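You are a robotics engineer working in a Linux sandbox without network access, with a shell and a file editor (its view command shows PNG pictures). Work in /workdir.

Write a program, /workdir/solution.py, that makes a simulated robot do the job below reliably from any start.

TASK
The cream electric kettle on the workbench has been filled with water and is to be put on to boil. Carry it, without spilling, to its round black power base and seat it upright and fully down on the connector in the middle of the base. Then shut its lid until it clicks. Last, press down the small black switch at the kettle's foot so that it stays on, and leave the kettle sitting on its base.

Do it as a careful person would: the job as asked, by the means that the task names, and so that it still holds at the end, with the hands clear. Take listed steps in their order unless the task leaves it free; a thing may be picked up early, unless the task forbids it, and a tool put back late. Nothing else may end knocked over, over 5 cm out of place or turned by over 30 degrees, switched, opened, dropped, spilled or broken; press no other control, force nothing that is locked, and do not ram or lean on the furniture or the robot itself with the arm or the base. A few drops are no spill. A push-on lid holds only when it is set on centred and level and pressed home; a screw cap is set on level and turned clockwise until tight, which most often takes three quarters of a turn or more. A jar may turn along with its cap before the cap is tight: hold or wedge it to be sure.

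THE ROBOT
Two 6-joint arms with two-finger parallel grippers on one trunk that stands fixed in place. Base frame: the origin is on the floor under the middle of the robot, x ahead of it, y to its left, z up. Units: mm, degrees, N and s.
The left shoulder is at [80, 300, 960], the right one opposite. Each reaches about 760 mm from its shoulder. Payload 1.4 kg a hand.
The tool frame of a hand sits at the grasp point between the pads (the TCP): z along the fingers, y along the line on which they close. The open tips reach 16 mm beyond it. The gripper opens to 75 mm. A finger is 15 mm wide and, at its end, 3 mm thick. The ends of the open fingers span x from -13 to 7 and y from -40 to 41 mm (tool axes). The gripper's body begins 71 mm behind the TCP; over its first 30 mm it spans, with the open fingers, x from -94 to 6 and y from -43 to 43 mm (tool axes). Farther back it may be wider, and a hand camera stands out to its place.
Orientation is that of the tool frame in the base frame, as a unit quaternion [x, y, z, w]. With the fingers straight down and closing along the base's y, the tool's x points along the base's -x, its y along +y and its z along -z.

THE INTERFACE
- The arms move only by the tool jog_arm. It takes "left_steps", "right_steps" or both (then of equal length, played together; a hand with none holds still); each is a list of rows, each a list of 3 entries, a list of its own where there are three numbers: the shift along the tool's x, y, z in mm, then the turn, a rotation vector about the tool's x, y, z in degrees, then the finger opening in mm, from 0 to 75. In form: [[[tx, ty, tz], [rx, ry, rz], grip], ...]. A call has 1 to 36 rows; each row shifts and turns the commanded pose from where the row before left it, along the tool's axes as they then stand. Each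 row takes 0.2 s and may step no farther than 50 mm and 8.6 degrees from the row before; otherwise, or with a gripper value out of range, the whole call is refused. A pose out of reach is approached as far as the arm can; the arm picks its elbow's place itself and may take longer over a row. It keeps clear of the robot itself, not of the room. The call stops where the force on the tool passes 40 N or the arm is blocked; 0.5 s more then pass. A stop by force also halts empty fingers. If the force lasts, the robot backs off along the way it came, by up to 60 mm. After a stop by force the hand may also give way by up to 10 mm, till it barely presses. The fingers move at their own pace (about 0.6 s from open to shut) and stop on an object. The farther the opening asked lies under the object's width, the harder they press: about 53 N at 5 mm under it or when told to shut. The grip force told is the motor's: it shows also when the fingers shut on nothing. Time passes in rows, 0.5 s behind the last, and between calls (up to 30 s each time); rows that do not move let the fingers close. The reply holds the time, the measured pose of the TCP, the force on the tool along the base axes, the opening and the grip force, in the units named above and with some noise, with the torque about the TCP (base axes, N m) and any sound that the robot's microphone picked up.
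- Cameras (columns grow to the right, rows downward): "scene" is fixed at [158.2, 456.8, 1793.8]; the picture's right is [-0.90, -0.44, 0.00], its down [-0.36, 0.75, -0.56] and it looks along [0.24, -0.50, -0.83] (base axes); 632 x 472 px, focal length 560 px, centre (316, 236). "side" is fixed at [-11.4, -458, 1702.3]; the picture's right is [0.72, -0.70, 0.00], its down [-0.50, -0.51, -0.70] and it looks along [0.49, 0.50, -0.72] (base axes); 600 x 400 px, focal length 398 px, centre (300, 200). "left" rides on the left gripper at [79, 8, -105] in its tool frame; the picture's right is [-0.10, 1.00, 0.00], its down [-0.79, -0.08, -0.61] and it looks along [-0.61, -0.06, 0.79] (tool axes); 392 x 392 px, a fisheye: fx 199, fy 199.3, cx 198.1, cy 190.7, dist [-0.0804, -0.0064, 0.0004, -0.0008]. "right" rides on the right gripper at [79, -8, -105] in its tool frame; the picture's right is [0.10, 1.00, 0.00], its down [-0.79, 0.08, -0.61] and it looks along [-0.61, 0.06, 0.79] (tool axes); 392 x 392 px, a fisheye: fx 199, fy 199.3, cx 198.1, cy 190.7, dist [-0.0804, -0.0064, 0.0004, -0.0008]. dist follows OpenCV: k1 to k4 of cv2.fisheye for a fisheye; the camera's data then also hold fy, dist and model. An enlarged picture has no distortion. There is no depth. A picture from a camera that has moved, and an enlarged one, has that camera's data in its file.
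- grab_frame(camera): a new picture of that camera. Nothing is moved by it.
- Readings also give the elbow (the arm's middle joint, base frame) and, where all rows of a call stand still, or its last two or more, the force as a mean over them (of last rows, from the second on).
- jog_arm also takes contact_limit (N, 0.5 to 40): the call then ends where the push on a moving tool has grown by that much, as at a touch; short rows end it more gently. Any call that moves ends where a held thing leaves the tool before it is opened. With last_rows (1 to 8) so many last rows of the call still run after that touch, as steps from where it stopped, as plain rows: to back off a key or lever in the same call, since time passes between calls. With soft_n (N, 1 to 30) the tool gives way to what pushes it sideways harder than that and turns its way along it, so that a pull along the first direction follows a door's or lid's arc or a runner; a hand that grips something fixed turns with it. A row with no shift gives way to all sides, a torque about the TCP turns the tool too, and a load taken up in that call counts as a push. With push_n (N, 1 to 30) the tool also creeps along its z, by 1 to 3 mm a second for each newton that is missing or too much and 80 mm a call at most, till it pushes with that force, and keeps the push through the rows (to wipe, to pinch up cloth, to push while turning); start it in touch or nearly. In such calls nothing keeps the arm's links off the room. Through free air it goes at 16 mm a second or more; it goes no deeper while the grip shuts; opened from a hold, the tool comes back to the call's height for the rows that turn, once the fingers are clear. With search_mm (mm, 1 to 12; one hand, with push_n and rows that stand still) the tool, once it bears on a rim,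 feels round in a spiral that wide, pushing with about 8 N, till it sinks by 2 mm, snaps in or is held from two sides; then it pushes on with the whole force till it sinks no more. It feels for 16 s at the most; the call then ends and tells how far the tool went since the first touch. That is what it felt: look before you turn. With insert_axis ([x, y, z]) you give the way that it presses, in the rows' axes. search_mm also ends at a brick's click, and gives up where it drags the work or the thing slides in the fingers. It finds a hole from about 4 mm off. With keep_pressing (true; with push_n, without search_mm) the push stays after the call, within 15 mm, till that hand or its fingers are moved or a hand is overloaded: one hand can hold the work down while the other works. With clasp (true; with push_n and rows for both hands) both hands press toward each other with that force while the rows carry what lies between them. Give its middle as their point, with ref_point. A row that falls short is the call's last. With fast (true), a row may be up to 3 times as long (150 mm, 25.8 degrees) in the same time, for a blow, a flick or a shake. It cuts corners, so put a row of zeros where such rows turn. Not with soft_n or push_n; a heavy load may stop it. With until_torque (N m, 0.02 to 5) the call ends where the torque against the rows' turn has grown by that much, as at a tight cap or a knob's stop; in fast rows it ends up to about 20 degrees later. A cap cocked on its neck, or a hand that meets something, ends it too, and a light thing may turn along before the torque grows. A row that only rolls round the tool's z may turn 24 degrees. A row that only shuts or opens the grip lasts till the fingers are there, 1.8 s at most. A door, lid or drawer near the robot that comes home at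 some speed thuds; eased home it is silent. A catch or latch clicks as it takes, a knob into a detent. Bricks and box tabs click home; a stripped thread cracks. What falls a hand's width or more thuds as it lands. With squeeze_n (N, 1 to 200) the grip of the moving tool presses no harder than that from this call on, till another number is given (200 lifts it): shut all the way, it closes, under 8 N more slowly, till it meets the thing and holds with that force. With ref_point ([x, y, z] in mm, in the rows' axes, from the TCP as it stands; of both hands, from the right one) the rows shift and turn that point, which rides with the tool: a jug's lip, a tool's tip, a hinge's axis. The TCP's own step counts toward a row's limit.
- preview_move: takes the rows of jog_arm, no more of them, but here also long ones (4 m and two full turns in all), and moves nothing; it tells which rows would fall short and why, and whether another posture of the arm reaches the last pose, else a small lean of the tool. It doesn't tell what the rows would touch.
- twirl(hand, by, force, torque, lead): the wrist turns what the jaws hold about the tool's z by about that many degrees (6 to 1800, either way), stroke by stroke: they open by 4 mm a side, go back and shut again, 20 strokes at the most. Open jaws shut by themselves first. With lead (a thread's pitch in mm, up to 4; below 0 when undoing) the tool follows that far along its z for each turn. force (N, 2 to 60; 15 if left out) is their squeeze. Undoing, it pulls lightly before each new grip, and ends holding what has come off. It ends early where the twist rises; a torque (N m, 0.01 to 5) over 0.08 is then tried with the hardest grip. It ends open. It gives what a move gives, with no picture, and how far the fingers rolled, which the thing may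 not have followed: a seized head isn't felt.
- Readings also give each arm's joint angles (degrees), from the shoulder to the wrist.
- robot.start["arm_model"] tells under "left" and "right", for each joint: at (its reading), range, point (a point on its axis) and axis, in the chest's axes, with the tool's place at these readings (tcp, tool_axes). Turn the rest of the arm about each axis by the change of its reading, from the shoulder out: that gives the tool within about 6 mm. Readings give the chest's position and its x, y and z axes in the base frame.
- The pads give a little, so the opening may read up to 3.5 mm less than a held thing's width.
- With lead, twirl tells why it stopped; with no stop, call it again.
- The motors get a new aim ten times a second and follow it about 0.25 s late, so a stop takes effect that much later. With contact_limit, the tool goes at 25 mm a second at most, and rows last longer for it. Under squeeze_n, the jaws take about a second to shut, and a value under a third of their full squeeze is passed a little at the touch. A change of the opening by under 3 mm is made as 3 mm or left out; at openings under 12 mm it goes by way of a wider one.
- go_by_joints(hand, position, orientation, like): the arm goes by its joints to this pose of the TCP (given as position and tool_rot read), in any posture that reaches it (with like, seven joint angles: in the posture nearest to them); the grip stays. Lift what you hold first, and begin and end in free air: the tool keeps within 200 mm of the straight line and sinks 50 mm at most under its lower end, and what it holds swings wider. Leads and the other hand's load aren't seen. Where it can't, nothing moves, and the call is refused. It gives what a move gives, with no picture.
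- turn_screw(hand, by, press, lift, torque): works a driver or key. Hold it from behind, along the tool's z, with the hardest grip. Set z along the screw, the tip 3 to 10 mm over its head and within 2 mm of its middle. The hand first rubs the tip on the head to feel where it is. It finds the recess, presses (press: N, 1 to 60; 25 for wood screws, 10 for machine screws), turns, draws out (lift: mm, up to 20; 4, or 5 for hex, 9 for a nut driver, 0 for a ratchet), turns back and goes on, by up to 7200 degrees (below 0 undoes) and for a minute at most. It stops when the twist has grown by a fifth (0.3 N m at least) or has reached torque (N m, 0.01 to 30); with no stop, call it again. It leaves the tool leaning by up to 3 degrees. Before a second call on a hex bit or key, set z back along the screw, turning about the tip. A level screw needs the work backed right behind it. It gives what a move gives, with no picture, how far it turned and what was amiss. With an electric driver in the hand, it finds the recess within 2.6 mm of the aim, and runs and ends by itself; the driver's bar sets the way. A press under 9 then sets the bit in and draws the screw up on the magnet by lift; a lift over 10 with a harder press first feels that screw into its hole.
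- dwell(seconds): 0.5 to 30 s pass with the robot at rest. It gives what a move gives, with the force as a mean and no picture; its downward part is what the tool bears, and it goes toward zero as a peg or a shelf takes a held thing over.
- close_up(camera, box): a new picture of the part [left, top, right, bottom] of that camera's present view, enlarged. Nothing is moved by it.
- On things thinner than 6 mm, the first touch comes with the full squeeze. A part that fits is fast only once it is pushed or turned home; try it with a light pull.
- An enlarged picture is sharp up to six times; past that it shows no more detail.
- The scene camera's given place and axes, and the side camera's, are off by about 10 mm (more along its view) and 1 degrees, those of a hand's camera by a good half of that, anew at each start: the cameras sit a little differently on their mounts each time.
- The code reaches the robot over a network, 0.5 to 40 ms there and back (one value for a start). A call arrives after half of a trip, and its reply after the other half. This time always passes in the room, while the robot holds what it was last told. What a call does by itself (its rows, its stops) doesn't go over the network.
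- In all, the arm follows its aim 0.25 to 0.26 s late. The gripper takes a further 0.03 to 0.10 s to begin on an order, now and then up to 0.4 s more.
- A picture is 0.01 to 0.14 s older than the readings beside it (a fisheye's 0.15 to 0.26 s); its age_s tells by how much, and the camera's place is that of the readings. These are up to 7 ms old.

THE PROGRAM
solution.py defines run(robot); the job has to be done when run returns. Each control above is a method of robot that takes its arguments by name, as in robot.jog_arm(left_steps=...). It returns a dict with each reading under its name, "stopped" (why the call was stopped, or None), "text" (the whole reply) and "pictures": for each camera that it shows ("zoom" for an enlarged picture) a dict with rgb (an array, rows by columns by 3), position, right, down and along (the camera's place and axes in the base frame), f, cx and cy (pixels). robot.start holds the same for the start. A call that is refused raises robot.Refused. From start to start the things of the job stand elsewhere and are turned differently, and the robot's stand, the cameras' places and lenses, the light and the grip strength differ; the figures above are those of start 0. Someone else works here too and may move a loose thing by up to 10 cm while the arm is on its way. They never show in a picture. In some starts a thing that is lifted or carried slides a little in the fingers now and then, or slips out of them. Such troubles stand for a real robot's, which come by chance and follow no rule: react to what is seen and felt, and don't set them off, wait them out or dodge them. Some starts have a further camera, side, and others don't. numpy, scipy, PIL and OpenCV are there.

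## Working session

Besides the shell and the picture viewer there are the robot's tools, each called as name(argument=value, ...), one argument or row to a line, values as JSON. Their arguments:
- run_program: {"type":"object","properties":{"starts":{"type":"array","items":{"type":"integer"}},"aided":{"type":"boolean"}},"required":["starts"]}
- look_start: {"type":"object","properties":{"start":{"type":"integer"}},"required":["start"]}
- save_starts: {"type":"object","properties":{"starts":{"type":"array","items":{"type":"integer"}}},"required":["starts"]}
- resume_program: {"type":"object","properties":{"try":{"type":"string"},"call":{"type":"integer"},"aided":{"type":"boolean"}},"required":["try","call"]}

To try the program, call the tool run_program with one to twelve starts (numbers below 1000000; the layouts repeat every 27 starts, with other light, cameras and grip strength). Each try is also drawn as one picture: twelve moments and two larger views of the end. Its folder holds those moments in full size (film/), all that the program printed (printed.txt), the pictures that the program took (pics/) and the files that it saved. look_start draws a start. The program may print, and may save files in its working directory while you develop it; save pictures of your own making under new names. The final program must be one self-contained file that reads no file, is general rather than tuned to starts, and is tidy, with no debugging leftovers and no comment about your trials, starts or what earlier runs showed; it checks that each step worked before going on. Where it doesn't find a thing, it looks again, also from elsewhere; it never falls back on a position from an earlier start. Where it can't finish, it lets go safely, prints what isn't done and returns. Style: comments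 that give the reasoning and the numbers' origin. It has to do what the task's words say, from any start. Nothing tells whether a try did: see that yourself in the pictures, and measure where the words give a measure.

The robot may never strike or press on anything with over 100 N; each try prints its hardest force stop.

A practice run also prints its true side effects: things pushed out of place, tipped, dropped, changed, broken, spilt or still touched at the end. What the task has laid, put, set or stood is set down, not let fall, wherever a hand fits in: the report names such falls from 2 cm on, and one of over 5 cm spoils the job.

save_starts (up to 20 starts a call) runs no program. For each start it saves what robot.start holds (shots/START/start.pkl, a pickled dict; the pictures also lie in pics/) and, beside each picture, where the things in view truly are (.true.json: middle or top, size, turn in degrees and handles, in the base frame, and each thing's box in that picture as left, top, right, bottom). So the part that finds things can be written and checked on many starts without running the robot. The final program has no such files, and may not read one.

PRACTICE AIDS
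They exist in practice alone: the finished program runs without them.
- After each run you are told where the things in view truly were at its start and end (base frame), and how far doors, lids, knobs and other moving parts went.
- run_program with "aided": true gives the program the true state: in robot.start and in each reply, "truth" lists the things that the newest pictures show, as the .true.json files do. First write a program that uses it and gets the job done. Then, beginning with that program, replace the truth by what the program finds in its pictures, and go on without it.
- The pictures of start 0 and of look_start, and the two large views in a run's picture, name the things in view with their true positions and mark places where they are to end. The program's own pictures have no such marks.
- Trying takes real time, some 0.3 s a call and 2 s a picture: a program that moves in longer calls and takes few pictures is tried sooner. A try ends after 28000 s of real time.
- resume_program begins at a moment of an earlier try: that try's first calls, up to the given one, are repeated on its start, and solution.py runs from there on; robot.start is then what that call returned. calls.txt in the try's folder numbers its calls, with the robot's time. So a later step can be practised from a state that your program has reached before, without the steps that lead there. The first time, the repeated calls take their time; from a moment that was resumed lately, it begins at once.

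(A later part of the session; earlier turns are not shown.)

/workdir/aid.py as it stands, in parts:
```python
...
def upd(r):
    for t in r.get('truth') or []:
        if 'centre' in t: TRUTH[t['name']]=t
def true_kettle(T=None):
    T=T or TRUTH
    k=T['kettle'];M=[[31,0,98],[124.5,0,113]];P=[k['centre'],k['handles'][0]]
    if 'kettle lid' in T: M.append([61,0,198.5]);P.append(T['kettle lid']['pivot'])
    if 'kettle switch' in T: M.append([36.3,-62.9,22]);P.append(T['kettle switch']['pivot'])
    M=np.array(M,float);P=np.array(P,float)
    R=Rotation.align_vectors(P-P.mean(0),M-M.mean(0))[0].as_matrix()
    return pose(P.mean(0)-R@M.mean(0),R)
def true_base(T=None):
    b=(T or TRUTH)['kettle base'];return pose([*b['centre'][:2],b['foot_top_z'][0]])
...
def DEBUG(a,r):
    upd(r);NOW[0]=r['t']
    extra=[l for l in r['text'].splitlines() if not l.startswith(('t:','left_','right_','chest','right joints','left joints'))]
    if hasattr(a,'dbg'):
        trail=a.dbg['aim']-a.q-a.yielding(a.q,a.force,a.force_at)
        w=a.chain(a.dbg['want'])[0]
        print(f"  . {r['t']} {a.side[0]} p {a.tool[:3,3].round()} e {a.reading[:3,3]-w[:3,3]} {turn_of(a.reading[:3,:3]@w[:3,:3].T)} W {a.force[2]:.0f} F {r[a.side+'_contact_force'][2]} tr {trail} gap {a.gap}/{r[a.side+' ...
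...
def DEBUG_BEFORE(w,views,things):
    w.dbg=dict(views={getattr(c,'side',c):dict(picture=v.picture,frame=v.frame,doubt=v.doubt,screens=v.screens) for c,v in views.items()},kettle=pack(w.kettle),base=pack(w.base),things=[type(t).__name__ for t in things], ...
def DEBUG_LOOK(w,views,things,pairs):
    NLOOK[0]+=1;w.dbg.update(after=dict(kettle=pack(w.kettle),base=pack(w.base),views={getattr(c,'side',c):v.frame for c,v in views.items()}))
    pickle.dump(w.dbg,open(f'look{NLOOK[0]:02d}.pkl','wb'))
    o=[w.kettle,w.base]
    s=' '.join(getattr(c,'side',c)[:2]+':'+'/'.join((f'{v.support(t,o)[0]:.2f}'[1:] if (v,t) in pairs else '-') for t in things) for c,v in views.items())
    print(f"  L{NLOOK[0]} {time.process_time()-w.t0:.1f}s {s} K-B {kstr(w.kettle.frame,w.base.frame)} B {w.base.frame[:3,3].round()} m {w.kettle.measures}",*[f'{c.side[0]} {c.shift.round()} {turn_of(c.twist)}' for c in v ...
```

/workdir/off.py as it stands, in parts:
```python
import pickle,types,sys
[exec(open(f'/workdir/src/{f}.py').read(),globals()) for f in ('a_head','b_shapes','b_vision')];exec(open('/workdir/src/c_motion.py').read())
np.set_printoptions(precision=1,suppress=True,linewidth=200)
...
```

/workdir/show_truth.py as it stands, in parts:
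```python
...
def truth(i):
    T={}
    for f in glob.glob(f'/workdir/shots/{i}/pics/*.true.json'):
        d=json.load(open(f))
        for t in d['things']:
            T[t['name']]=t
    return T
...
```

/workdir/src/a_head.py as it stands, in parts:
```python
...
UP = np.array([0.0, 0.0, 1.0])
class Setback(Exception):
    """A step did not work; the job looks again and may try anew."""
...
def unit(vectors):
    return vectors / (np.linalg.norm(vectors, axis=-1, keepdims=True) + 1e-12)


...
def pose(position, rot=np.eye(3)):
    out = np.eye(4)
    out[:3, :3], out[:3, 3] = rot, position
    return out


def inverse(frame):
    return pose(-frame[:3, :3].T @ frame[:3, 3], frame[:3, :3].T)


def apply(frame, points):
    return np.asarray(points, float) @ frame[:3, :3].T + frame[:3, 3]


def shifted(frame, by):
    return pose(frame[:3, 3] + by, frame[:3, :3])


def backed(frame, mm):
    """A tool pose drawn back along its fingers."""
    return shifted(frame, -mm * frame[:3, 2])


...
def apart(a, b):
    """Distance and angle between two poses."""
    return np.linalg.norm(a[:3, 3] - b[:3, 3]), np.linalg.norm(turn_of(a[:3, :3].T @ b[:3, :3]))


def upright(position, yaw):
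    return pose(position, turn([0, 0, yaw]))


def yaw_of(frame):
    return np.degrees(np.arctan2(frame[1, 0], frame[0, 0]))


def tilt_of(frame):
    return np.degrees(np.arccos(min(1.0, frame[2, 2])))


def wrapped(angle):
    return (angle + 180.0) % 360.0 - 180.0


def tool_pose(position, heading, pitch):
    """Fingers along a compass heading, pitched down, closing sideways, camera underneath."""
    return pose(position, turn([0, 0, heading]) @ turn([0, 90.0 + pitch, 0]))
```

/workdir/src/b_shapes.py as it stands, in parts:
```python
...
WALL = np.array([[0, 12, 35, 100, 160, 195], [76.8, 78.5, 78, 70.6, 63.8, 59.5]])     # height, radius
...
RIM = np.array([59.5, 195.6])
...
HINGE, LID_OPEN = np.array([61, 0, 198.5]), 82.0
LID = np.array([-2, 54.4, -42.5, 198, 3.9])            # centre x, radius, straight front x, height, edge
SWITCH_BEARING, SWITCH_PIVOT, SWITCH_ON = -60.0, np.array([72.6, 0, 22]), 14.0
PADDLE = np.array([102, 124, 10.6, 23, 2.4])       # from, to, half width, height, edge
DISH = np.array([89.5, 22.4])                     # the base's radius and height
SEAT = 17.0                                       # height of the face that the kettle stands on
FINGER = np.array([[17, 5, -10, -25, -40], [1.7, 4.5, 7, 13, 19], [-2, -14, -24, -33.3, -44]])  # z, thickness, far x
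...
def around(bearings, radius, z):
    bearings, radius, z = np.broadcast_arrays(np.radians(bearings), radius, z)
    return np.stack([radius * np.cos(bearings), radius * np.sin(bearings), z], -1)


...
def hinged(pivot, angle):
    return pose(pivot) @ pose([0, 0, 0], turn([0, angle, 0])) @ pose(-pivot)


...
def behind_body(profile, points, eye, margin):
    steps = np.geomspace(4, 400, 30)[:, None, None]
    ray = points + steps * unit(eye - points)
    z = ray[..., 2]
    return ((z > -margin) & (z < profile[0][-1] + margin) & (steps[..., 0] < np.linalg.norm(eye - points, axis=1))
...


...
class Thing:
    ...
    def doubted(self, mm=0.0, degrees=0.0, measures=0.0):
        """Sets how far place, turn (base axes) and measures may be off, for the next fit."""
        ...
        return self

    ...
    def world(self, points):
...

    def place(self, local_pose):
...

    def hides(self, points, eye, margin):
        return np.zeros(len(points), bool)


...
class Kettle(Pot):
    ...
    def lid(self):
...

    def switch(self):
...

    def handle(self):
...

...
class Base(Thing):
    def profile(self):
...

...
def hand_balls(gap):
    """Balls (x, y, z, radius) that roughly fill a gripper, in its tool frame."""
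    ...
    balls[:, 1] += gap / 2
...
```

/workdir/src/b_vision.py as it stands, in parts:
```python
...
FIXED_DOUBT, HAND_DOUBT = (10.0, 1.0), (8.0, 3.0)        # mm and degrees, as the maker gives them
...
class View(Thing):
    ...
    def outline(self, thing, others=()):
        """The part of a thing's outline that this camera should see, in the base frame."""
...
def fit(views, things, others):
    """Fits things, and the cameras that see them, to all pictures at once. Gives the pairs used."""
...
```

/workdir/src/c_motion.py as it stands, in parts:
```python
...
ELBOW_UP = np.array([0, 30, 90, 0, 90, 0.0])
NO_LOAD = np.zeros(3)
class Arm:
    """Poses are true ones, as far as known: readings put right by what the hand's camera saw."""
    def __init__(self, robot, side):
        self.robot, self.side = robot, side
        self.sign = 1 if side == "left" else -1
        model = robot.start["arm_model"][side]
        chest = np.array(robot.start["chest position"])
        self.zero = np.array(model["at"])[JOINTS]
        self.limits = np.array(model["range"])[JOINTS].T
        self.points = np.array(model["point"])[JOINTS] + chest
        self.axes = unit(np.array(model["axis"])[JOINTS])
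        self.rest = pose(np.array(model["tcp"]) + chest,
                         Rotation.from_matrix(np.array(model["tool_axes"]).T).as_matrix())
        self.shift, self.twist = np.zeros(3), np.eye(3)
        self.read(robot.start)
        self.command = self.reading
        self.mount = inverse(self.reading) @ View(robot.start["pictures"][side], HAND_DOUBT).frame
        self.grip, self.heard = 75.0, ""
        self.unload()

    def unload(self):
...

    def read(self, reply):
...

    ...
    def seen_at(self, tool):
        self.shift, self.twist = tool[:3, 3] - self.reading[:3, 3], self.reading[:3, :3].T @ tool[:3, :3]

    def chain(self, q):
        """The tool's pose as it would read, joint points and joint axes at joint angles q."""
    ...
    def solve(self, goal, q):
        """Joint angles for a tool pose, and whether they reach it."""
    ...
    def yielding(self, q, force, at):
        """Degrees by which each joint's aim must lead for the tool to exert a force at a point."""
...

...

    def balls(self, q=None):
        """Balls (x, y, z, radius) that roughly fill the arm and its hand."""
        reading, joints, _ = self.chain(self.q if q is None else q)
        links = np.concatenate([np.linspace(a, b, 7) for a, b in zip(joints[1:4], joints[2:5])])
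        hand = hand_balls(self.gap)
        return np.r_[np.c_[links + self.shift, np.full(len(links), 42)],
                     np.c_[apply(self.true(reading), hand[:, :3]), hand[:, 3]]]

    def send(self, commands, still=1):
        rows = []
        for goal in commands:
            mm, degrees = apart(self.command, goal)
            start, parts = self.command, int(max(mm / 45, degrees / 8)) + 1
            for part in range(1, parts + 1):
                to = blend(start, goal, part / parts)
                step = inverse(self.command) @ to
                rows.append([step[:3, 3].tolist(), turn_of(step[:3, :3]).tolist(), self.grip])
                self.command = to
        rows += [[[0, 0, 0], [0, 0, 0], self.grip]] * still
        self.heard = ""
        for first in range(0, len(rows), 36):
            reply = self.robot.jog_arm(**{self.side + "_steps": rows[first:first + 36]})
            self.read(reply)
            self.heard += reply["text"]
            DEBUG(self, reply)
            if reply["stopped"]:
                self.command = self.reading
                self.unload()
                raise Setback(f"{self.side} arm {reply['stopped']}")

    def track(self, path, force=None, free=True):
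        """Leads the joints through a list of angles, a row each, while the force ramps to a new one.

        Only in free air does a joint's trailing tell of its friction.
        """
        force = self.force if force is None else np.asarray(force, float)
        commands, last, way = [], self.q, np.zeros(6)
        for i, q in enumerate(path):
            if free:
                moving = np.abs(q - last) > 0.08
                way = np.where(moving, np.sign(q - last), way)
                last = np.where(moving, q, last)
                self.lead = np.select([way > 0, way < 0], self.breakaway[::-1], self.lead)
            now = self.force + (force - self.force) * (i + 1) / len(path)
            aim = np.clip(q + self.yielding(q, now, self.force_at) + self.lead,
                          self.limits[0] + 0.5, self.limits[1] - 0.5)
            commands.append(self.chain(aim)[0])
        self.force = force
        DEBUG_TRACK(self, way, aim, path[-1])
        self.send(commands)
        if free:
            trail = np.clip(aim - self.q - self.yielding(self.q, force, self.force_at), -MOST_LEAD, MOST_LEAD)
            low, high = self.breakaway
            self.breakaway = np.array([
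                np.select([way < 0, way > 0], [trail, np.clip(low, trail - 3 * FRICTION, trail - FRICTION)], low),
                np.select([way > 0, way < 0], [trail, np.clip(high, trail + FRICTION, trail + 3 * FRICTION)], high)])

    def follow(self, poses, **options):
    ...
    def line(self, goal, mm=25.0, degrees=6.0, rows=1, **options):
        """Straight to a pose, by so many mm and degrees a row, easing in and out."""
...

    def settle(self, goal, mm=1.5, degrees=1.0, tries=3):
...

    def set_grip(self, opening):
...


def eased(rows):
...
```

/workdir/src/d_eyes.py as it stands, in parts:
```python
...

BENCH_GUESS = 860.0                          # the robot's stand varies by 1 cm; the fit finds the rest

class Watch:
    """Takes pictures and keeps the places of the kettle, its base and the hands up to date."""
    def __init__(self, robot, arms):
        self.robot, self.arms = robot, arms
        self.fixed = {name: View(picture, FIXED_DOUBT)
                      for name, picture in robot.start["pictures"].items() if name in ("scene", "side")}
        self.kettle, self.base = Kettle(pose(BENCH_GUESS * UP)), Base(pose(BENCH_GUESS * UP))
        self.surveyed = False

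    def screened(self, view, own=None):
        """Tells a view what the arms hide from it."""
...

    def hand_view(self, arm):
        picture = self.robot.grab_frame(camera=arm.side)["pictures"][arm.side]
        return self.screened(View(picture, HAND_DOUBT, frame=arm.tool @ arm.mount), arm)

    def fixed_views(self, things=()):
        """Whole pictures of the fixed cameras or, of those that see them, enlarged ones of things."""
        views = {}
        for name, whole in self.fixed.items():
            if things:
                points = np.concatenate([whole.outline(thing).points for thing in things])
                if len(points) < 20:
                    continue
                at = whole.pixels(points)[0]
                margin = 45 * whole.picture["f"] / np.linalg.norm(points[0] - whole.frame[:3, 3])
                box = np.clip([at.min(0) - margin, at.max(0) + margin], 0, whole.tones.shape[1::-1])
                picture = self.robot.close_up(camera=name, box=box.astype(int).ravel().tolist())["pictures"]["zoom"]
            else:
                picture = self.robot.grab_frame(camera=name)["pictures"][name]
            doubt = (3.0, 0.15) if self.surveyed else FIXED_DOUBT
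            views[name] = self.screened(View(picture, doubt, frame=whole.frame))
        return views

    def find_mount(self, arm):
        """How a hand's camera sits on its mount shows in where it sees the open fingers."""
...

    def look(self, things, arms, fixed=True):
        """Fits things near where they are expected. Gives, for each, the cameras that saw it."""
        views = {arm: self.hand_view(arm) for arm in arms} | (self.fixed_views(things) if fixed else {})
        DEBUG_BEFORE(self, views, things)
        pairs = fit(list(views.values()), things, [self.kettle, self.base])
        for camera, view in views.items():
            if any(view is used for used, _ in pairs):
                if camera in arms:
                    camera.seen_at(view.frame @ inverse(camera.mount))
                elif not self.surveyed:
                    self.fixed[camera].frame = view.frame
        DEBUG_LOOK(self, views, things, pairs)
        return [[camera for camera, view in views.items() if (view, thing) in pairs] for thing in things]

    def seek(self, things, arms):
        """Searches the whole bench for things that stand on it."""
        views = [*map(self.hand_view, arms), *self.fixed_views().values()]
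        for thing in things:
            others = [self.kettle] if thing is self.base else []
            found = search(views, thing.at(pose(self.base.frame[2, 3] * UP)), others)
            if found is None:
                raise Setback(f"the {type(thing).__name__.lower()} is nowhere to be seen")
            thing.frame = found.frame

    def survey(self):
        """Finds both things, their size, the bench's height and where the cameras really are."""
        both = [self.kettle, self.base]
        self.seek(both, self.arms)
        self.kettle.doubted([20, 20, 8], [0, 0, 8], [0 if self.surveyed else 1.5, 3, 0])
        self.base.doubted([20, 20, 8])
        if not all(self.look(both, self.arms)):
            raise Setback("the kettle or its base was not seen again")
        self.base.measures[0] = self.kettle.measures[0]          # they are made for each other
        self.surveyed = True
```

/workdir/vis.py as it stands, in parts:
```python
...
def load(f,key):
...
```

```bash
cd /workdir && python3 - <<'E'
s=open('src/b_shapes.py').read()
s=s.replace('''    def hides(self, points, eye, margin):
        start, end''','''    def balls(self):
        """Balls (x, y, z, radius) that roughly fill it."""
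        heights = np.linspace(20, 150, 5)
        slim = np.r_[self.handle()[0][::2], around(np.arange(0, 360, 30), RIM[0] - 8, RIM[1] - 8),
                     apply(self.lid(), np.r_[around(np.arange(0, 360, 30), 46, LID[3]), [KNOB]]),
                     apply(self.switch(), [[90, 0, 20], [115, 0, 20]]), [[-68, 0, 188]]]
        return np.r_[np.c_[self.world(np.outer(heights, UP)), np.interp(heights, *WALL)],
                     np.c_[self.world(slim), np.full(len(slim), 12)]]

    def hides(self, points, eye, margin):
        start, end''')
s=s.replace('''    def hides(self, points, eye, margin):
        return behind_body(self.profile()''','''    def balls(self):
        return np.c_[self.world(around(np.arange(0, 360, 20), DISH[0] - 10, 11)), np.full(18, 12)]

    def hides(self, points, eye, margin):
        return behind_body(self.profile()''')
s=s.replace("SWITCH_BEARING, SWITCH_PIVOT, SWITCH_ON =","KNOB = np.array([-15, 0, 217.0])\nSWITCH_BEARING, SWITCH_PIVOT, SWITCH_ON =").replace("SEAT = 17.0","SEAT = 16.5")
open('src/b_shapes.py','w').write(s)

s=open('src/c_motion.py').read()
s=s.replace('''self.reading[:3, :3].T @ tool[:3, :3]
''','''self.reading[:3, :3].T @ tool[:3, :3]
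        self.unseen = 0.0
''')
s=s.replace('''        self.read(robot.start)
''','''        self.unseen = 1.0                        # 0 to 1: how much the hand has done since it was seen
        self.read(robot.start)
''')
s=s.replace('''        self.heard = ""
        for first''','''        for first''')
s=s.replace('''        self.force = force
        DEBUG''','''        self.unseen = min(1.0, self.unseen + 0.25 + np.abs(path[-1] - self.q).max() / 40)
        self.force = force
        DEBUG''')
s=s.replace("def balls(self, q=None):","def balls(self, q=None, gap=None):").replace("hand_balls(self.gap)","hand_balls(self.gap if gap is None else gap)")
open('src/c_motion.py','w').write(s)

s=open('src/d_eyes.py').read()
s=s.replace('''        return self.screened(View(picture, HAND_DOUBT, frame''','''        doubt = np.add(KNOWN_DOUBT, arm.unseen * np.subtract(HAND_DOUBT, KNOWN_DOUBT))
        return self.screened(View(picture, doubt, frame''')
s=s.replace("(3.0, 0.15) if","KNOWN_DOUBT if").replace("BENCH_GUESS = 860.0 ","KNOWN_DOUBT = (2.5, 0.2)                     # of a camera that hasn't moved since it was fitted\nBENCH_GUESS = 860.0 ")
a=s.index("    def look(");b=s.index("    def seek(")
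s=s[:a]+'''    def look(self, things):
        """Fits things near where they are expected.

        Gives, for each, which share of all that the cameras should see of it was found.
        """
        views = {arm: self.hand_view(arm) for arm in self.arms} | self.fixed_views(things)
        both = [self.kettle, self.base]
        DEBUG_BEFORE(self, views, things)
        self.pairs = fit(list(views.values()), things, both)
        for camera, view in views.items():
            if any(view is used for used, _ in self.pairs):
                if camera in self.arms:
                    camera.seen_at(view.frame @ inverse(camera.mount))
                elif not self.surveyed:
                    self.fixed[camera].frame = view.frame
        DEBUG_LOOK(self, views, things, self.pairs)
        return [np.average([(view, thing) in self.pairs for view in views.values()],
                           weights=[len(view.outline(thing, both).part) + 1 for view in views.values()])
                for thing in things]

    def angle_of(self, part, angles):
        """Which angle of the kettle's lid (part 1) or switch (2) suits the last pictures best."""
        def support(angle):
            self.kettle.measures[part] = angle
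            found = np.array([view.support(thing, [self.base], part)
                              for view, thing in self.pairs if thing is self.kettle] + [(0.2, 10)])
            return np.average(found[:, 0], weights=found[:, 1])
        DEBUG_ANGLE(part, [(angle, round(float(support(angle)), 2)) for angle in angles])
        self.kettle.measures[part] = max(angles, key=support)
        return self.kettle.measures[part]

    def check_standing(self, thing):
        """Looks whether a thing still stands where it did, else finds it anew. Gives how far it moved."""
        before = thing.frame
        if self.look([thing.doubted([4, 4, 0.5], [0, 0, 3])])[0] < 0.55:
            thing.frame = before
            self.seek([thing], self.arms)
            if not self.look([thing.doubted([25, 25, 0.5], [0, 0, 8])])[0]:
                raise Setback(f"the {type(thing).__name__.lower()} was lost from view")
        return np.linalg.norm(thing.world([125 * (thing is self.kettle), 0, 0])
                              - thing.at(before).world([125 * (thing is self.kettle), 0, 0]))

'''+s[b:]
s=s.replace("self.look(both, self.arms)","self.look(both)").replace("self.surveyed = False","self.surveyed, self.pairs = False, []")
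open('src/d_eyes.py','w').write(s)
E
cat > src/e_plan.py <<'E'


# ---------------------------------------------------------------- choosing hands, grips and ways

WEIGHT, MIDDLE = 14.0 * UP, np.array([6, 0, 75.0])       # of the full kettle, from the read forces
LOOP_GAP = 52.0          # leaves a finger 15 mm to the handle, and its back as much to the wall
BITE = 15.0              # the bar this far behind the TCP: the pads are broad there; at 20 it jams
CLEAR_OF_BAR = 62.0      # the hand drawn back this far has its tips 20 mm from the bar
CARRY_HEIGHT = 38.0      # 15 mm over the base's rim, and no harmful fall should the kettle slip
FINGERTIP = np.array([3, 0, 15.0])
Leg = namedtuple("Leg", "arm grasp end")


def handle_grasp(way):
    """From one side, a finger through the loop, so that the pads' faces bear the kettle's leverage.

    Taken from behind, the kettle would swing between the pads. The bar leans by 3 degrees.
    """
    return backed(tool_pose([124.4, 0, 112], 90 * way, 4) @ upright([0, 0, 0], -3 * way), -BITE)


def carried(start, end, share):
    """The kettle on its way: it turns early, which swings the wrist to where the arm reaches farther."""
    yaw = yaw_of(start) + wrapped(yaw_of(end) - yaw_of(start)) * (1 - (1 - share) ** 2)
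    return upright(start[:3, 3] + share * (end[:3, 3] - start[:3, 3]), yaw)


def gap_between(balls, others):
    return (np.linalg.norm(balls[:, None, :3] - others[:, :3], axis=2) - balls[:, 3:] - others[:, 3]).min()


class Planner:
    def __init__(self, arms, watch):
        self.arms, self.kettle, self.base = arms, watch.kettle, watch.base

    def other(self, arm):
        return self.arms[arm is self.arms[0]]

    def clearance(self, arm, q, obstacles):
        balls = arm.balls(q)
        return min(gap_between(balls, obstacles), 2 * ((balls[:, 2] - balls[:, 3]).min() - self.base.frame[2, 3]))

    def ease(self, arm, goal, force=NO_LOAD, at=FINGERTIP):
        """Room to the joint limits, also if the goal turns out to lie 15 mm farther off."""
        farther = shifted(goal, 15 * unit(goal[:3, 3] - arm.points[1]))
        room = arm.room(farther, force, at)
        return min(room, arm.room(goal, force, at)) if room > 0 else room

    def stand_ease(self, arm, grasp, frame):
        """How easily a hand takes or leaves the kettle that stands so."""
        tool, at = self.kettle.at(frame).place(grasp), apply(inverse(grasp), MIDDLE)
        room = self.ease(arm, shifted(tool, 25 * UP), WEIGHT, at)
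        if room > 0:
            room = min(room, 3 + arm.room(backed(tool, CLEAR_OF_BAR)))
            hand = np.concatenate([arm.balls(arm.solve(backed(tool, back), ELBOW_UP)[0], LOOP_GAP)
                                   for back in (0, CLEAR_OF_BAR)])
            room = min(room, gap_between(hand, self.base.balls()))
        return room

    def first_leg(self):
        """The carry to make next: to the base, or else a turn on the spot to suit another grip."""
        grips = [(arm, handle_grasp(way)) for arm in self.arms for way in (1, -1)]
        here = upright(self.kettle.frame[:3, 3], yaw_of(self.kettle.frame))
        # The handle ends toward the robot: the bench is free there, and lid and switch are in reach.
        seats = [upright(self.base.world(SEAT * UP), yaw) for yaw in range(140, 201, 10)]
        takes = [self.stand_ease(*grip, here) for grip in grips]
        puts = [max(((self.stand_ease(*grip, seat), seat) for seat in seats), key=lambda put: put[0])
                for grip in grips]
        options = [(min(take, put), Leg(*grip, seat)) for grip, take, (put, seat) in zip(grips, takes, puts)]
        if max(ease for ease, _ in options) < 4:
            for yaw in range(0, 360, 15):
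                turned = upright(self.beside_base(here[:3, 3]), yaw)
                eases = [self.stand_ease(*grip, turned) if max(take, put) > 0 else -1
                         for grip, take, (put, _) in zip(grips, takes, puts)]
                onward = max(min(ease, put) for ease, (put, _) in zip(eases, puts))
                cost = abs(wrapped(yaw - yaw_of(here))) / 100
                options += [(min(take, ease, onward, 15) - cost, Leg(*grip, turned))
                            for grip, take, ease in zip(grips, takes, eases)]
        ease, leg = max(options, key=lambda option: option[0])
        DEBUG_PLAN(takes, [(put, yaw_of(seat)) for put, seat in puts], ease, leg)
        if ease <= 0:
            raise Setback("neither arm can carry the kettle from where it stands to its base")
        return leg

    def lookout(self, arm, leg):
        """A pose from which the free hand watches a carry, as near as keeps it out of the way."""
        swept = []
        for share in np.linspace(0, 1, 5):
            kettle = self.kettle.at(shifted(carried(self.kettle.frame, leg.end, share), 30 * UP))
            q = leg.arm.solve(kettle.place(leg.grasp), ELBOW_UP)[0]
            # The robot keeps the arms apart by their aims, and the loaded arm aims far above itself.
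            aim = q + leg.arm.yielding(q, WEIGHT, apply(inverse(leg.grasp), MIDDLE))
            swept += [kettle.balls(), leg.arm.balls(q), leg.arm.balls(aim),
                      leg.arm.balls(leg.arm.solve(backed(kettle.place(leg.grasp), 150), q)[0])]
        target, options = leg.end[:3, 3], []
        away = unit(np.array([80, arm.sign * 420, target[2]]) - target)
        for far in range(300, 601, 50):
            goal = tool_pose(target + far * away + 235 * UP, np.degrees(np.arctan2(-away[1], -away[0])), 32)
            if arm.room(goal) > 5:
                gap = gap_between(arm.balls(arm.solve(goal, ELBOW_UP)[0]), np.concatenate(swept))
                options.append((min(gap, 70) - far / 100, goal))
        return max(options, key=lambda option: option[0], default=(0, survey_pose(arm)))[1]

    def presser(self, spots, headings, pitches, arms=None):
        """The arm, and its tool pose, that best puts shut fingertips on one of some spots from above."""
        obstacles, options = self.kettle.at(self.kettle.frame), []
        obstacles.measures[1] = 0
        obstacles = np.r_[obstacles.balls(), self.base.balls()]
        for arm in arms or self.arms:
            for heading in headings:
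                for pitch in pitches:
                    # Of two spots take that on the hand's own side, so that nothing lies under the fingers.
                    spot = min(spots, key=lambda spot: spot @ around(heading, 1, 0))
                    local = tool_pose(spot, heading, pitch) @ pose(-FINGERTIP)
                    goal = self.kettle.place(local)
                    room = self.ease(arm, goal, -25 * UP)
                    if room > 0:
                        room = min(room, 4 + arm.room(shifted(backed(goal, 70), 35 * UP)))
                        balls = arm.balls(arm.solve(goal, ELBOW_UP)[0], 0)
                        balls = balls[np.linalg.norm(balls[:, :3] - goal[:3, 3], axis=1) > 40]
                        gap = min(gap_between(balls, obstacles),
                                  (balls[:, 2] - balls[:, 3]).min() - self.base.frame[2, 3])
                        options.append((min(room, gap, 25) + (room + gap) / 50, arm, local, room, gap, heading, pitch))
        ease, arm, local, *rest = max(options, key=lambda option: option[0], default=(0, None, None))
        DEBUG_PRESSER(arm, rest)
        if ease <= 0:
            raise Setback("neither arm can reach the place to press")
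        return arm, local

    def route(self, arm, goal):
        """Joint angles, a row each, on a way to a pose that keeps clear of all that is known."""
        obstacles = np.r_[self.kettle.balls(), self.base.balls(), self.other(arm).balls()]
        end, reached = arm.solve(goal, ELBOW_UP)
        if not reached:
            raise Setback(f"the {arm.side} arm cannot reach {goal[:3, 3].round()}")

        def detours(frame, q):
            return [[]] + [[arm.solve(shifted(backed(frame, back), [-near, 0, up]), q)[0]] for back, near, up in
                           ((50, 0, 60), (0, 0, 140), (0, 100, 60), (60, 120, 160))]

        def tightness(corners):
            """The worst want of clearance; near its ends a way may be as tight as they are."""
            path = through(corners, 3.0)
            gaps = np.array([self.clearance(arm, q, obstacles) for q in path])
            rows = np.arange(len(path))
            return (np.minimum(45, np.minimum(gaps[0] + 2 * rows, gaps[-1] + 2 * rows[::-1])) - gaps).max()

        ways = sorted(([arm.q, *out, *back, end] for out in detours(arm.tool, arm.q) for back in detours(goal, end)),
                      key=lambda corners: np.abs(np.diff(corners, axis=0)).sum() + len(corners))
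        best = next((corners for corners in ways if tightness(corners) < 6), None) or min(ways, key=tightness)
        DEBUG_ROUTE(arm, len(best), tightness(best))
        return through(best, 4.0)


def through(corners, step):
    """Joint angles along a line of corners, eased, the shoulder and elbow by a step a row on average."""
    run = np.r_[0, np.cumsum((np.abs(np.diff(corners, axis=0)) * [1, 1, 1, 0.6, 0.6, 0.6]).max(1) + 1e-6)]
    at = run[-1] * eased(int(run[-1] / step) + 3)
    return list(np.stack([np.interp(at, run, joint) for joint in np.transpose(corners)], 1))


def survey_pose(arm, attempt=0):
    """High in front of the bench, the camera looking across it; each attempt from another place."""
    x, y, z, heading = [(330, 280, 1180, -30), (290, 200, 1160, -5), (340, 380, 1180, -45)][attempt % 3]
    return tool_pose([x, arm.sign * y, z], arm.sign * heading, 38)
E
cat > src/f_job.py <<'E'


# ---------------------------------------------------------------- the job

LID_SPOTS = np.array([[-22, 28, 204.0], [-22, -28, 204.0]])      # beside the knob, far from the hinge
SWITCH_SPOT = around(SWITCH_BEARING, 112, 25.5)                  # the paddle's middle


class Job:
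    def __init__(self, robot):
        self.arms = Arm(robot, "left"), Arm(robot, "right")
        self.watch = Watch(robot, self.arms)
        self.plan = Planner(self.arms, self.watch)
        self.kettle, self.base = self.watch.kettle, self.watch.base
        self.held = None                         # the kettle's pose in the tool frame while it is held
        self.at_handle = None                    # the arm that has a finger in the handle

    def travel(self, arm, goal):
        arm.track(self.plan.route(arm, goal))

    def survey(self, attempt):
        for arm in self.arms:
            arm.grip = 75.0
            if self.watch.surveyed:
                self.travel(arm, survey_pose(arm, attempt))
            else:
                if arm.tool[2, 3] < 1000:        # the hands begin just over the bench
                    arm.line(shifted(arm.tool, [-20, 0, 110]))
                arm.line(survey_pose(arm, attempt))
                self.watch.find_mount(arm)
        if not (self.watch.surveyed and self.look_at_seat()):
            self.watch.survey()

    # ------------------------------------------------------------ onto the base

    def look_at_seat(self):
        return min(self.watch.look([self.kettle.doubted(8, 3), self.base.doubted([5, 5, 0.5])])) > 0.3

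    def seated(self):
        """Down in its well the kettle has 2 mm of play; caught on the rim it leans by 2 degrees."""
        x, y, z = self.base.local(self.kettle.frame[:3, 3])
        return np.hypot(x, y) < 4.0 and z < SEAT + 1.5 and tilt_of(self.kettle.frame) < 1.3

    def reach_handle(self, arm, grasp):
        """Brings the open fingers round the handle in stages; gives False if the kettle was moved."""
        arm.grip = LOOP_GAP
        for back, up, aside in ((150, 70, 30), (CLEAR_OF_BAR + 15, 10, 0), (CLEAR_OF_BAR, 0, 0)):
            goal = shifted(backed(self.kettle.place(shifted(grasp, [aside, 0, 0])), back), up * UP)
            if back == CLEAR_OF_BAR or arm.room(goal) > 3:
                self.travel(arm, goal)
                if self.watch.check_standing(self.kettle) > 15:
                    return False
        arm.settle(backed(self.kettle.place(grasp), CLEAR_OF_BAR - 10), 2.5, 1.5)
        self.at_handle = arm
        arm.line(backed(self.kettle.place(grasp), 10), mm=10)
        for _ in range(4):
            if self.watch.check_standing(self.kettle) > 15:
                self.let_go()
                return False
            mm, degrees = apart(arm.tool, self.kettle.place(grasp))
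            if mm < 5 and degrees < 3 and abs((inverse(arm.tool) @ self.kettle.place(grasp))[2, 3]) < 2:
                return True
            arm.settle(self.kettle.place(grasp), tries=2)
        if mm > 10:
            raise Setback("the fingers did not get round the handle")
        return True

    def look_in_hand(self, arm, with_base=False):
        """Finds how the kettle hangs in the fingers now, and with that where it is."""
        self.kettle.frame = arm.tool @ self.held
        things = [self.kettle.doubted(12, 4)] + [self.base.doubted([4, 4, 0.5])] * with_base
        shares = self.watch.look(things)
        if not shares[0]:
            self.kettle.doubted(25, 10)
            shares = self.watch.look(things)
        if not shares[0] or not 15 < arm.gap < 28:
            raise Setback("the kettle is not in the hand as it should be")
        self.held = inverse(arm.tool) @ self.kettle.frame
        arm.force_at = apply(self.held, MIDDLE)
        self.watch.angle_of(1, (3, LID_OPEN))
        return shares[-1] > 0.4

    def bring(self, arm, frame, mm=8.0):
        """Moves the held kettle to a pose, gently: a jolt would slop water and throw the lid shut."""
        arm.line(frame @ inverse(self.held), mm=mm, degrees=2, rows=2)

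    def lift(self, arm, height):
        frame = upright([*self.kettle.frame[:2, 3], self.base.frame[2, 3] + height], yaw_of(self.kettle.frame))
        arm.unload()
        arm.force_at = apply(self.held, MIDDLE)
        arm.breakaway = arm.breakaway * [1, 1.5, 1.4, 1.5, 1.5, 1]       # friction grows with the load
        arm.follow([arm.tool] * 10, force=WEIGHT, free=False)
        self.bring(arm, frame, mm=6)
        arm.settle(frame @ inverse(self.held), 5, 2)

    def put_down(self, arm, frame):
        self.bring(arm, shifted(frame, -4 * UP), mm=4)
        self.hand_over(arm)

    def hand_over(self, arm):
        """Lets what lies under the kettle take its weight, little by little."""
        arm.lead = np.zeros(6)
        arm.follow([arm.tool] * 12, force=NO_LOAD, free=False)
        arm.unload()

    def let_go(self):
        arm = self.at_handle
        arm.set_grip(LOOP_GAP)
        self.held = None
        arm.line(backed(arm.tool, CLEAR_OF_BAR), mm=10)
        self.at_handle = None

    def carry(self, arm, end, shares):
        """Carries the kettle level toward a place, up to a share of the way."""
        start = upright([*self.kettle.frame[:2, 3], self.base.frame[2, 3] + CARRY_HEIGHT], yaw_of(self.kettle.frame))
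        end = upright([*end[:2, 3], start[2, 3]], yaw_of(end))
        mm, degrees = apart(start, carried(start, end, shares))
        arm.settle(start @ inverse(self.held), 6, 3)
        arm.follow([carried(start, end, shares * share) @ inverse(self.held)
                    for share in eased(int(max(mm / 10, degrees / 2.5)) + 3)])

    def move_kettle(self):
        """One carry: to the base, or round on the spot. The state afterward is seen, not assumed."""
        leg = self.plan.first_leg()
        arm, grasp, end = leg
        to_base = np.linalg.norm(self.base.local(end[:3, 3])[:2]) < 1
        self.travel(self.plan.other(arm), self.plan.lookout(self.plan.other(arm), leg))
        if not self.reach_handle(arm, grasp):
            return
        arm.lead = np.zeros(6)
        arm.follow([arm.tool], free=False)
        arm.set_grip(0)
        self.held = inverse(arm.tool) @ self.kettle.frame
        self.look_in_hand(arm)
        self.lift(arm, CARRY_HEIGHT if to_base else 25)
        for share in (0.3, 0.6, 1.0):
            if not self.look_in_hand(arm, with_base=True):
                self.watch.check_standing(self.base)
            if to_base:
                end = upright(self.base.world(SEAT * UP), yaw_of(end))
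            self.carry(arm, end, share)
        if to_base:
            self.seat(arm, yaw_of(end))
        else:
            self.look_in_hand(arm)
            self.put_down(arm, end)
            self.kettle.frame = end
        self.let_go()

    def seat(self, arm, yaw):
        """Centres the held kettle just over the rim and lowers it, till it is seen to be down."""
        for _ in range(4):
            for step in range(6):
                self.look_in_hand(arm, with_base=True)
                x, y, z = self.base.local(self.kettle.frame[:3, 3])
                if np.hypot(x, y) < 1.8 + 0.4 * step and z < DISH[1] + 10 and tilt_of(self.kettle.frame) < 1.5:
                    break
                over = DISH[1] + (5 if np.hypot(x, y) < 8 else 13)
                arm.settle(upright(self.base.world(over * UP), yaw) @ inverse(self.held), 1.5, 0.6, tries=2)
            self.put_down(arm, upright(self.base.world(SEAT * UP), yaw))
            self.look_in_hand(arm, with_base=True)
            if self.seated():
                return
            self.lift(arm, DISH[1] + 6)
        self.put_down(arm, upright(self.base.world(SEAT * UP), yaw))

    def put_on_base(self):
        for _ in range(6):
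            if self.seated():
                return
            self.move_kettle()
            if not self.look_at_seat():
                self.survey(0)
        if not self.seated():
            raise Setback("the kettle does not come down on its base")

    # ------------------------------------------------------------ lid and switch

    def look_at_kettle(self):
        """Looks before a hand comes near; the kettle on its base may have been moved."""
        before = self.kettle.frame
        if not self.look_at_seat() or apart(before, self.kettle.frame)[0] > 15:
            raise Setback("the kettle is no longer where it was put")

    def press(self, arm, goal, most):
        """Bears down at a pose ever harder, till it clicks; gives whether it did."""
        arm.lead, arm.force_at = np.zeros(6), FINGERTIP
        for newtons in np.arange(3, most + 1, 2.0):
            if "click" in arm.heard:
                break
            arm.follow([goal] * 3, force=-newtons * UP, free=False)
            if np.linalg.norm(arm.tool[:2, 3] - goal[:2, 3]) > 12:       # sliding off
                break
        arm.follow([goal] * (2 + int(-arm.force[2] / 3)), force=NO_LOAD, free=False)
        arm.unload()
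        return "click" in arm.heard

    def shut_lid(self):
        arm, press = self.plan.presser(LID_SPOTS, range(120, 241, 15), (15, 25, 35, 45))
        spot = apply(press, FINGERTIP)

        def on_lid(angle):
            return self.kettle.place(shifted(press, apply(hinged(HINGE, angle), spot) - spot))

        self.clear_for(arm)
        arm.grip, arm.heard = 0.0, ""
        angle = self.watch.angle_of(1, range(2, 91, 8))
        outward = self.kettle.frame[:3, :3] @ hinged(HINGE, angle)[:3, 2]
        self.travel(arm, shifted(on_lid(angle), 50 * outward))
        self.look_at_kettle()
        arm.line(shifted(on_lid(angle), 12 * outward), mm=10)
        arm.follow([on_lid(each) for each in np.linspace(angle + 8, 16, 3 + int(angle / 4))], free=False)
        self.look_at_kettle()
        self.watch.angle_of(1, range(2, 91, 8))
        arm.settle(on_lid(12), 3, 2)
        clicked = self.press(arm, on_lid(0), 35)
        arm.line(shifted(backed(on_lid(0), 40), 45 * UP), mm=12)
        self.kettle.measures[1] = 0
        self.look_at_kettle()
        self.watch.angle_of(1, (-2, -1, 0, 1, 2, 3, 4, 5, LID_OPEN))
        if not clicked:
            raise Setback("the lid did not click")

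    def switch_on(self):
        arm, press = self.plan.presser([SWITCH_SPOT], np.arange(-60, 61, 15) + SWITCH_BEARING + 180, (40, 50, 60))
        self.clear_for(arm)
        arm.grip = 0.0
        self.travel(arm, shifted(backed(self.kettle.place(press), 50), 25 * UP))
        for over in (18, 8):
            self.look_at_kettle()
            arm.settle(shifted(self.kettle.place(press), over * UP), 2, 2)
        self.watch.angle_of(2, (0, SWITCH_ON))
        arm.heard = ""
        self.press(arm, self.kettle.place(press), 31)
        arm.line(shifted(backed(self.kettle.place(press), 30), 25 * UP), mm=12)
        self.look_at_kettle()
        if self.watch.angle_of(2, (0, 4, 8, 10, 12, SWITCH_ON, 16)) < 7:
            raise Setback("the switch did not stay down")

    def clear_for(self, arm):
        other = self.plan.other(arm)
        if gap_between(other.balls(), self.kettle.balls()) < 200:
            self.travel(other, survey_pose(other))


def run(robot):
    DEBUG_START(robot)
    job = Job(robot)
    job.survey(0)
    job.put_on_base()
    job.shut_lid()
    job.switch_on()
    job.survey(0)
E
python3 - <<'E'
s=open('/workdir/src/e_plan.py').read()
s=s.replace('''    def first_leg(self):''','''    def beside_base(self, position):
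        """The place on the bench under a position, moved off the base if it overlaps that."""
        away = (position - self.base.frame[:3, 3]) * [1, 1, 0]
        return self.base.frame[:3, 3] + unit(away) * max(np.linalg.norm(away), DISH[0] + WALL[1].max() + 20)

    def first_leg(self):''')
open('/workdir/src/e_plan.py','w').write(s)
E
cat >> aid.py <<'E'
def DEBUG_ANGLE(part,l): print('  angle',part,sorted(l,key=lambda e:-e[1])[:5])
def DEBUG_PLAN(takes,puts,ease,leg): print('PLAN takes',np.array(takes),'puts',np.array(puts).round().tolist(),'->',round(ease,1),leg.arm.side,'A' if leg.grasp[1,2]>0 else 'B',leg.end[:3,3].round(),round(yaw_of(leg.end)))
def DEBUG_PRESSER(arm,rest): print('PRESSER',arm and arm.side,'room gap heading pitch',np.array(rest))
def DEBUG_ROUTE(arm,n,t): print('  route',arm.side,n,round(t,1))
def DEBUG_START(robot):
    global print
    upd(robot.start);f=open('debug.txt','w');say=print
    def print(*a): say(*a,file=f,flush=True)
E
cat > mk.sh <<'E'
./build.sh src/a_head.py src/b_shapes.py src/b_vision.py src/c_motion.py src/d_eyes.py src/e_plan.py src/f_job.py aid.py && python3 -m py_compile solution.py
E
chmod +x mk.sh; ./mk.sh; cat > t4.py <<'E'
exec(open('solution.py').read())
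import types,sys
from show_truth import truth
for i in map(int,sys.argv[1:]):
    s=pickle.load(open(f'shots/{i}/start.pkl','rb'));T=truth(i);j=Job(types.SimpleNamespace(start=s));t=time.time()
    j.kettle.frame=true_kettle(T);j.base.frame=true_base(T);print(i,end=' ')
    try:
        leg=j.plan.first_leg()
        if leg.end[2,3]>j.base.frame[2,3]+5:
            o=j.plan.lookout(j.plan.other(leg.arm),leg);j.kettle.frame=leg.end;P=[]
            DEBUG_PRESSER=lambda a,r:P.append(f'{a and a.side} {np.array(r).round()}')
            j.plan.presser(LID_SPOTS, range(120, 241, 15), (15, 25, 35, 45));j.plan.presser([SWITCH_SPOT], np.arange(-60, 61, 15) + SWITCH_BEARING + 180, (40, 50, 60))
            print('     look',o[:3,3].round(),*P,f'{time.time()-t:.1f}s')
    except Setback as e: print('     ',e,P)
E
python3 t4.py $(seq 0 26) | sed 's/\.0//g; s/puts.*->/->/'
```

```text
0 PLAN takes [31.4 -1.  24.  -1. ] -> 31.4 left A [ 588. -180.  880.] -160
     look [ 317. -308. 1114.] right [ 20.  22. 165.  35.] right [ 57.  34. 165.  40.] 0.6s
1 PLAN takes [12.1 -1.  -1.  15.8] -> 15.8 right B [ 597. -229.  870.] 150
     look [ 348.   84. 1104.] right [ 25.  23. 225.  35.] right [ 34.  30. 180.  40.] 0.6s
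2 PLAN takes [43.1 -1.  39.9 -1. ] -> 43.1 left A [ 655. -137.  870.] -160
     look [ 386. -269. 1104.] right [ 28.  14. 165.  25.] right [ 54.  34. 165.  40.] 0.6s
3 PLAN takes [35.9 -1.  29.9 -1. ] -> 35.9 left A [ 678. -136.  868.] -160
     look [ 407. -265. 1104.] right [ 40.   5. 150.  15.] right [ 51.  34. 165.  40.] 0.6s
4 PLAN takes [44.3 -1.  38.7 -1. ] -> 44.3 left A [673. -84. 884.] -160
     look [ 412. -232. 1120.] right [ 36.   5. 165.  15.] left [ 45.  34. 135.  40.] 0.6s
5 PLAN takes [-0.6 -1.  -1.  30.7] -> 30.1 right B [610. -71. 882.] 160
     look [ 280.  235. 1116.] right [ 32.  19. 240.  25.] left [ 49.  34. 165.  40.] 0.6s
6 PLAN takes [-0.9 -1.  -1.  27.4] -> 27.4 right B [ 634. -167.  886.] 150
      neither arm can reach the place to press ['right [ 32.  19. 240.  25.]', 'None []']
7 PLAN takes [ 1.7 -1.  -1.  24.4] -> 24.4 right B [ 676. -177.  876.] 150
      neither arm can reach the place to press ['right [ 24.  19. 240.  25.]', 'None []']
8 PLAN takes [47.9 -1.  27.4 -1. ] -> 19.7 left A [ 623. -227.  872.] -170
     look [ 340. -327. 1108.] right [ 37.  14. 165.  25.] right [ 58.  34. 165.  40.] 0.6s
9 PLAN takes [44.7 -1.  28.3 -1. ] -> 44.7 left A [ 586. -195.  886.] -160
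     look [ 312. -317. 1120.] right [ 19.  22. 165.  35.] right [ 56.  34. 150.  40.] 0.6s
10 PLAN takes [-1.4 -1.  -1.  25.3] -> 25.3 right B [ 686. -153.  882.] 150
      neither arm can reach the place to press ['right [ 23.  16. 225.  25.]', 'None []']
11 PLAN takes [38.7 -1.  23.6 -1. ] -> 38.7 left A [ 596. -199.  872.] -160
     look [ 320. -317. 1108.] right [ 22.  22. 165.  35.] right [ 58.  34. 150.  40.] 0.6s
12 PLAN takes [-1. -1. 39. -1.] -> 14.4 right A [435.  69. 865.] -90
13 PLAN takes [13.5 -1.  -1.  18.1] -> 18.1 right B [ 585. -199.  872.] 150
     look [ 301.  150. 1106.] right [ 23.  23. 240.  35.] left [ 36.  34. 165.  40.] 0.6s
14 PLAN takes [-1.5 -1.  -1.  22.6] -> 22.6 right B [613. -96. 868.] 160
     look [ 254.  252. 1102.] right [ 36.  19. 240.  25.] left [ 50.  34. 165.  40.] 0.6s
15 PLAN takes [43.9 -1.  29.6 -1. ] -> 41.5 left A [ 606. -155.  878.] -170
     look [ 338. -290. 1112.] right [ 36.  14. 195.  25.] right [ 58.  30. 180.  40.] 0.6s
16 PLAN takes [22.9 -1.  -1.   0.5] -> 22.9 left A [647. -75. 884.] -160
     look [ 391. -231. 1118.] left [ 24.  14. 120.  15.] left [ 50.  34. 135.  40.] 0.6s
17 PLAN takes [40.4 -1.  25.1 -1. ] -> 33.4 left A [ 613. -220.  878.] -170
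     look [ 332. -325. 1112.] right [ 36.  14. 165.  25.] right [ 58.  34. 165.  40.] 0.6s
18 PLAN takes [16.5 -1.  -1.  -1. ] -> 16.5 left A [ 500. -245.  866.] -160
     look [ 330. -280. 1180.] right [ 24.  23. 135.  35.] left [ 53.  34. 105.  40.] 0.6s
19 PLAN takes [41.2 -1.  28.9 -1. ] -> 41.2 left A [ 613. -172.  878.] -160
     look [ 341. -299. 1114.] right [ 16.  16. 135.  25.] right [ 59.  34. 165.  40.] 0.6s
20 PLAN takes [18.3 -1.  -1.  -1. ] -> 18.3 left A [ 592. -146.  868.] -170
     look [ 327. -288. 1104.] right [ 20.  22. 195.  35.] right [ 60.  30. 180.  40.] 0.6s
21 PLAN takes [43.7 -1.  33.2 -1. ] -> 43.7 left A [ 618. -158.  884.] -170
     look [ 348. -289. 1118.] right [ 33.  14. 195.  25.] right [ 56.  30. 180.  40.] 0.6s
22 PLAN takes [39.5 -1.  25.9 -1. ] -> 39.5 left A [ 624. -186.  880.] -170
     look [ 348. -305. 1114.] right [ 33.  14. 195.  25.] right [ 58.  30. 180.  40.] 0.6s
23 PLAN takes [36.3 -1.  25.3 -1. ] -> 36.3 left A [ 613. -208.  880.] -170
     look [ 334. -319. 1116.] right [ 35.  14. 165.  25.] right [ 56.  34. 165.  40.] 0.6s
24 PLAN takes [39.8 -1.  38.3 -1. ] -> 39.8 left A [ 650. -151.  872.] -160
     look [ 379. -279. 1106.] right [ 30.  14. 165.  25.] right [ 56.  34. 165.  40.] 0.6s
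25 PLAN takes [31.8 -1.  23.  -1. ] -> 31.8 left A [ 607. -225.  882.] -170
     look [ 326. -329. 1116.] right [ 14.  22. 165.  35.] right [ 58.  34. 165.  40.] 0.6s
26 PLAN takes [23.1 -1.  -1.   7.8] -> 23.1 left A [ 529. -186.  872.] -160
     look [ 263. -325. 1108.] right [ 28.  22. 165.  35.] left [ 56.  34. 120.  40.] 0.7s
```

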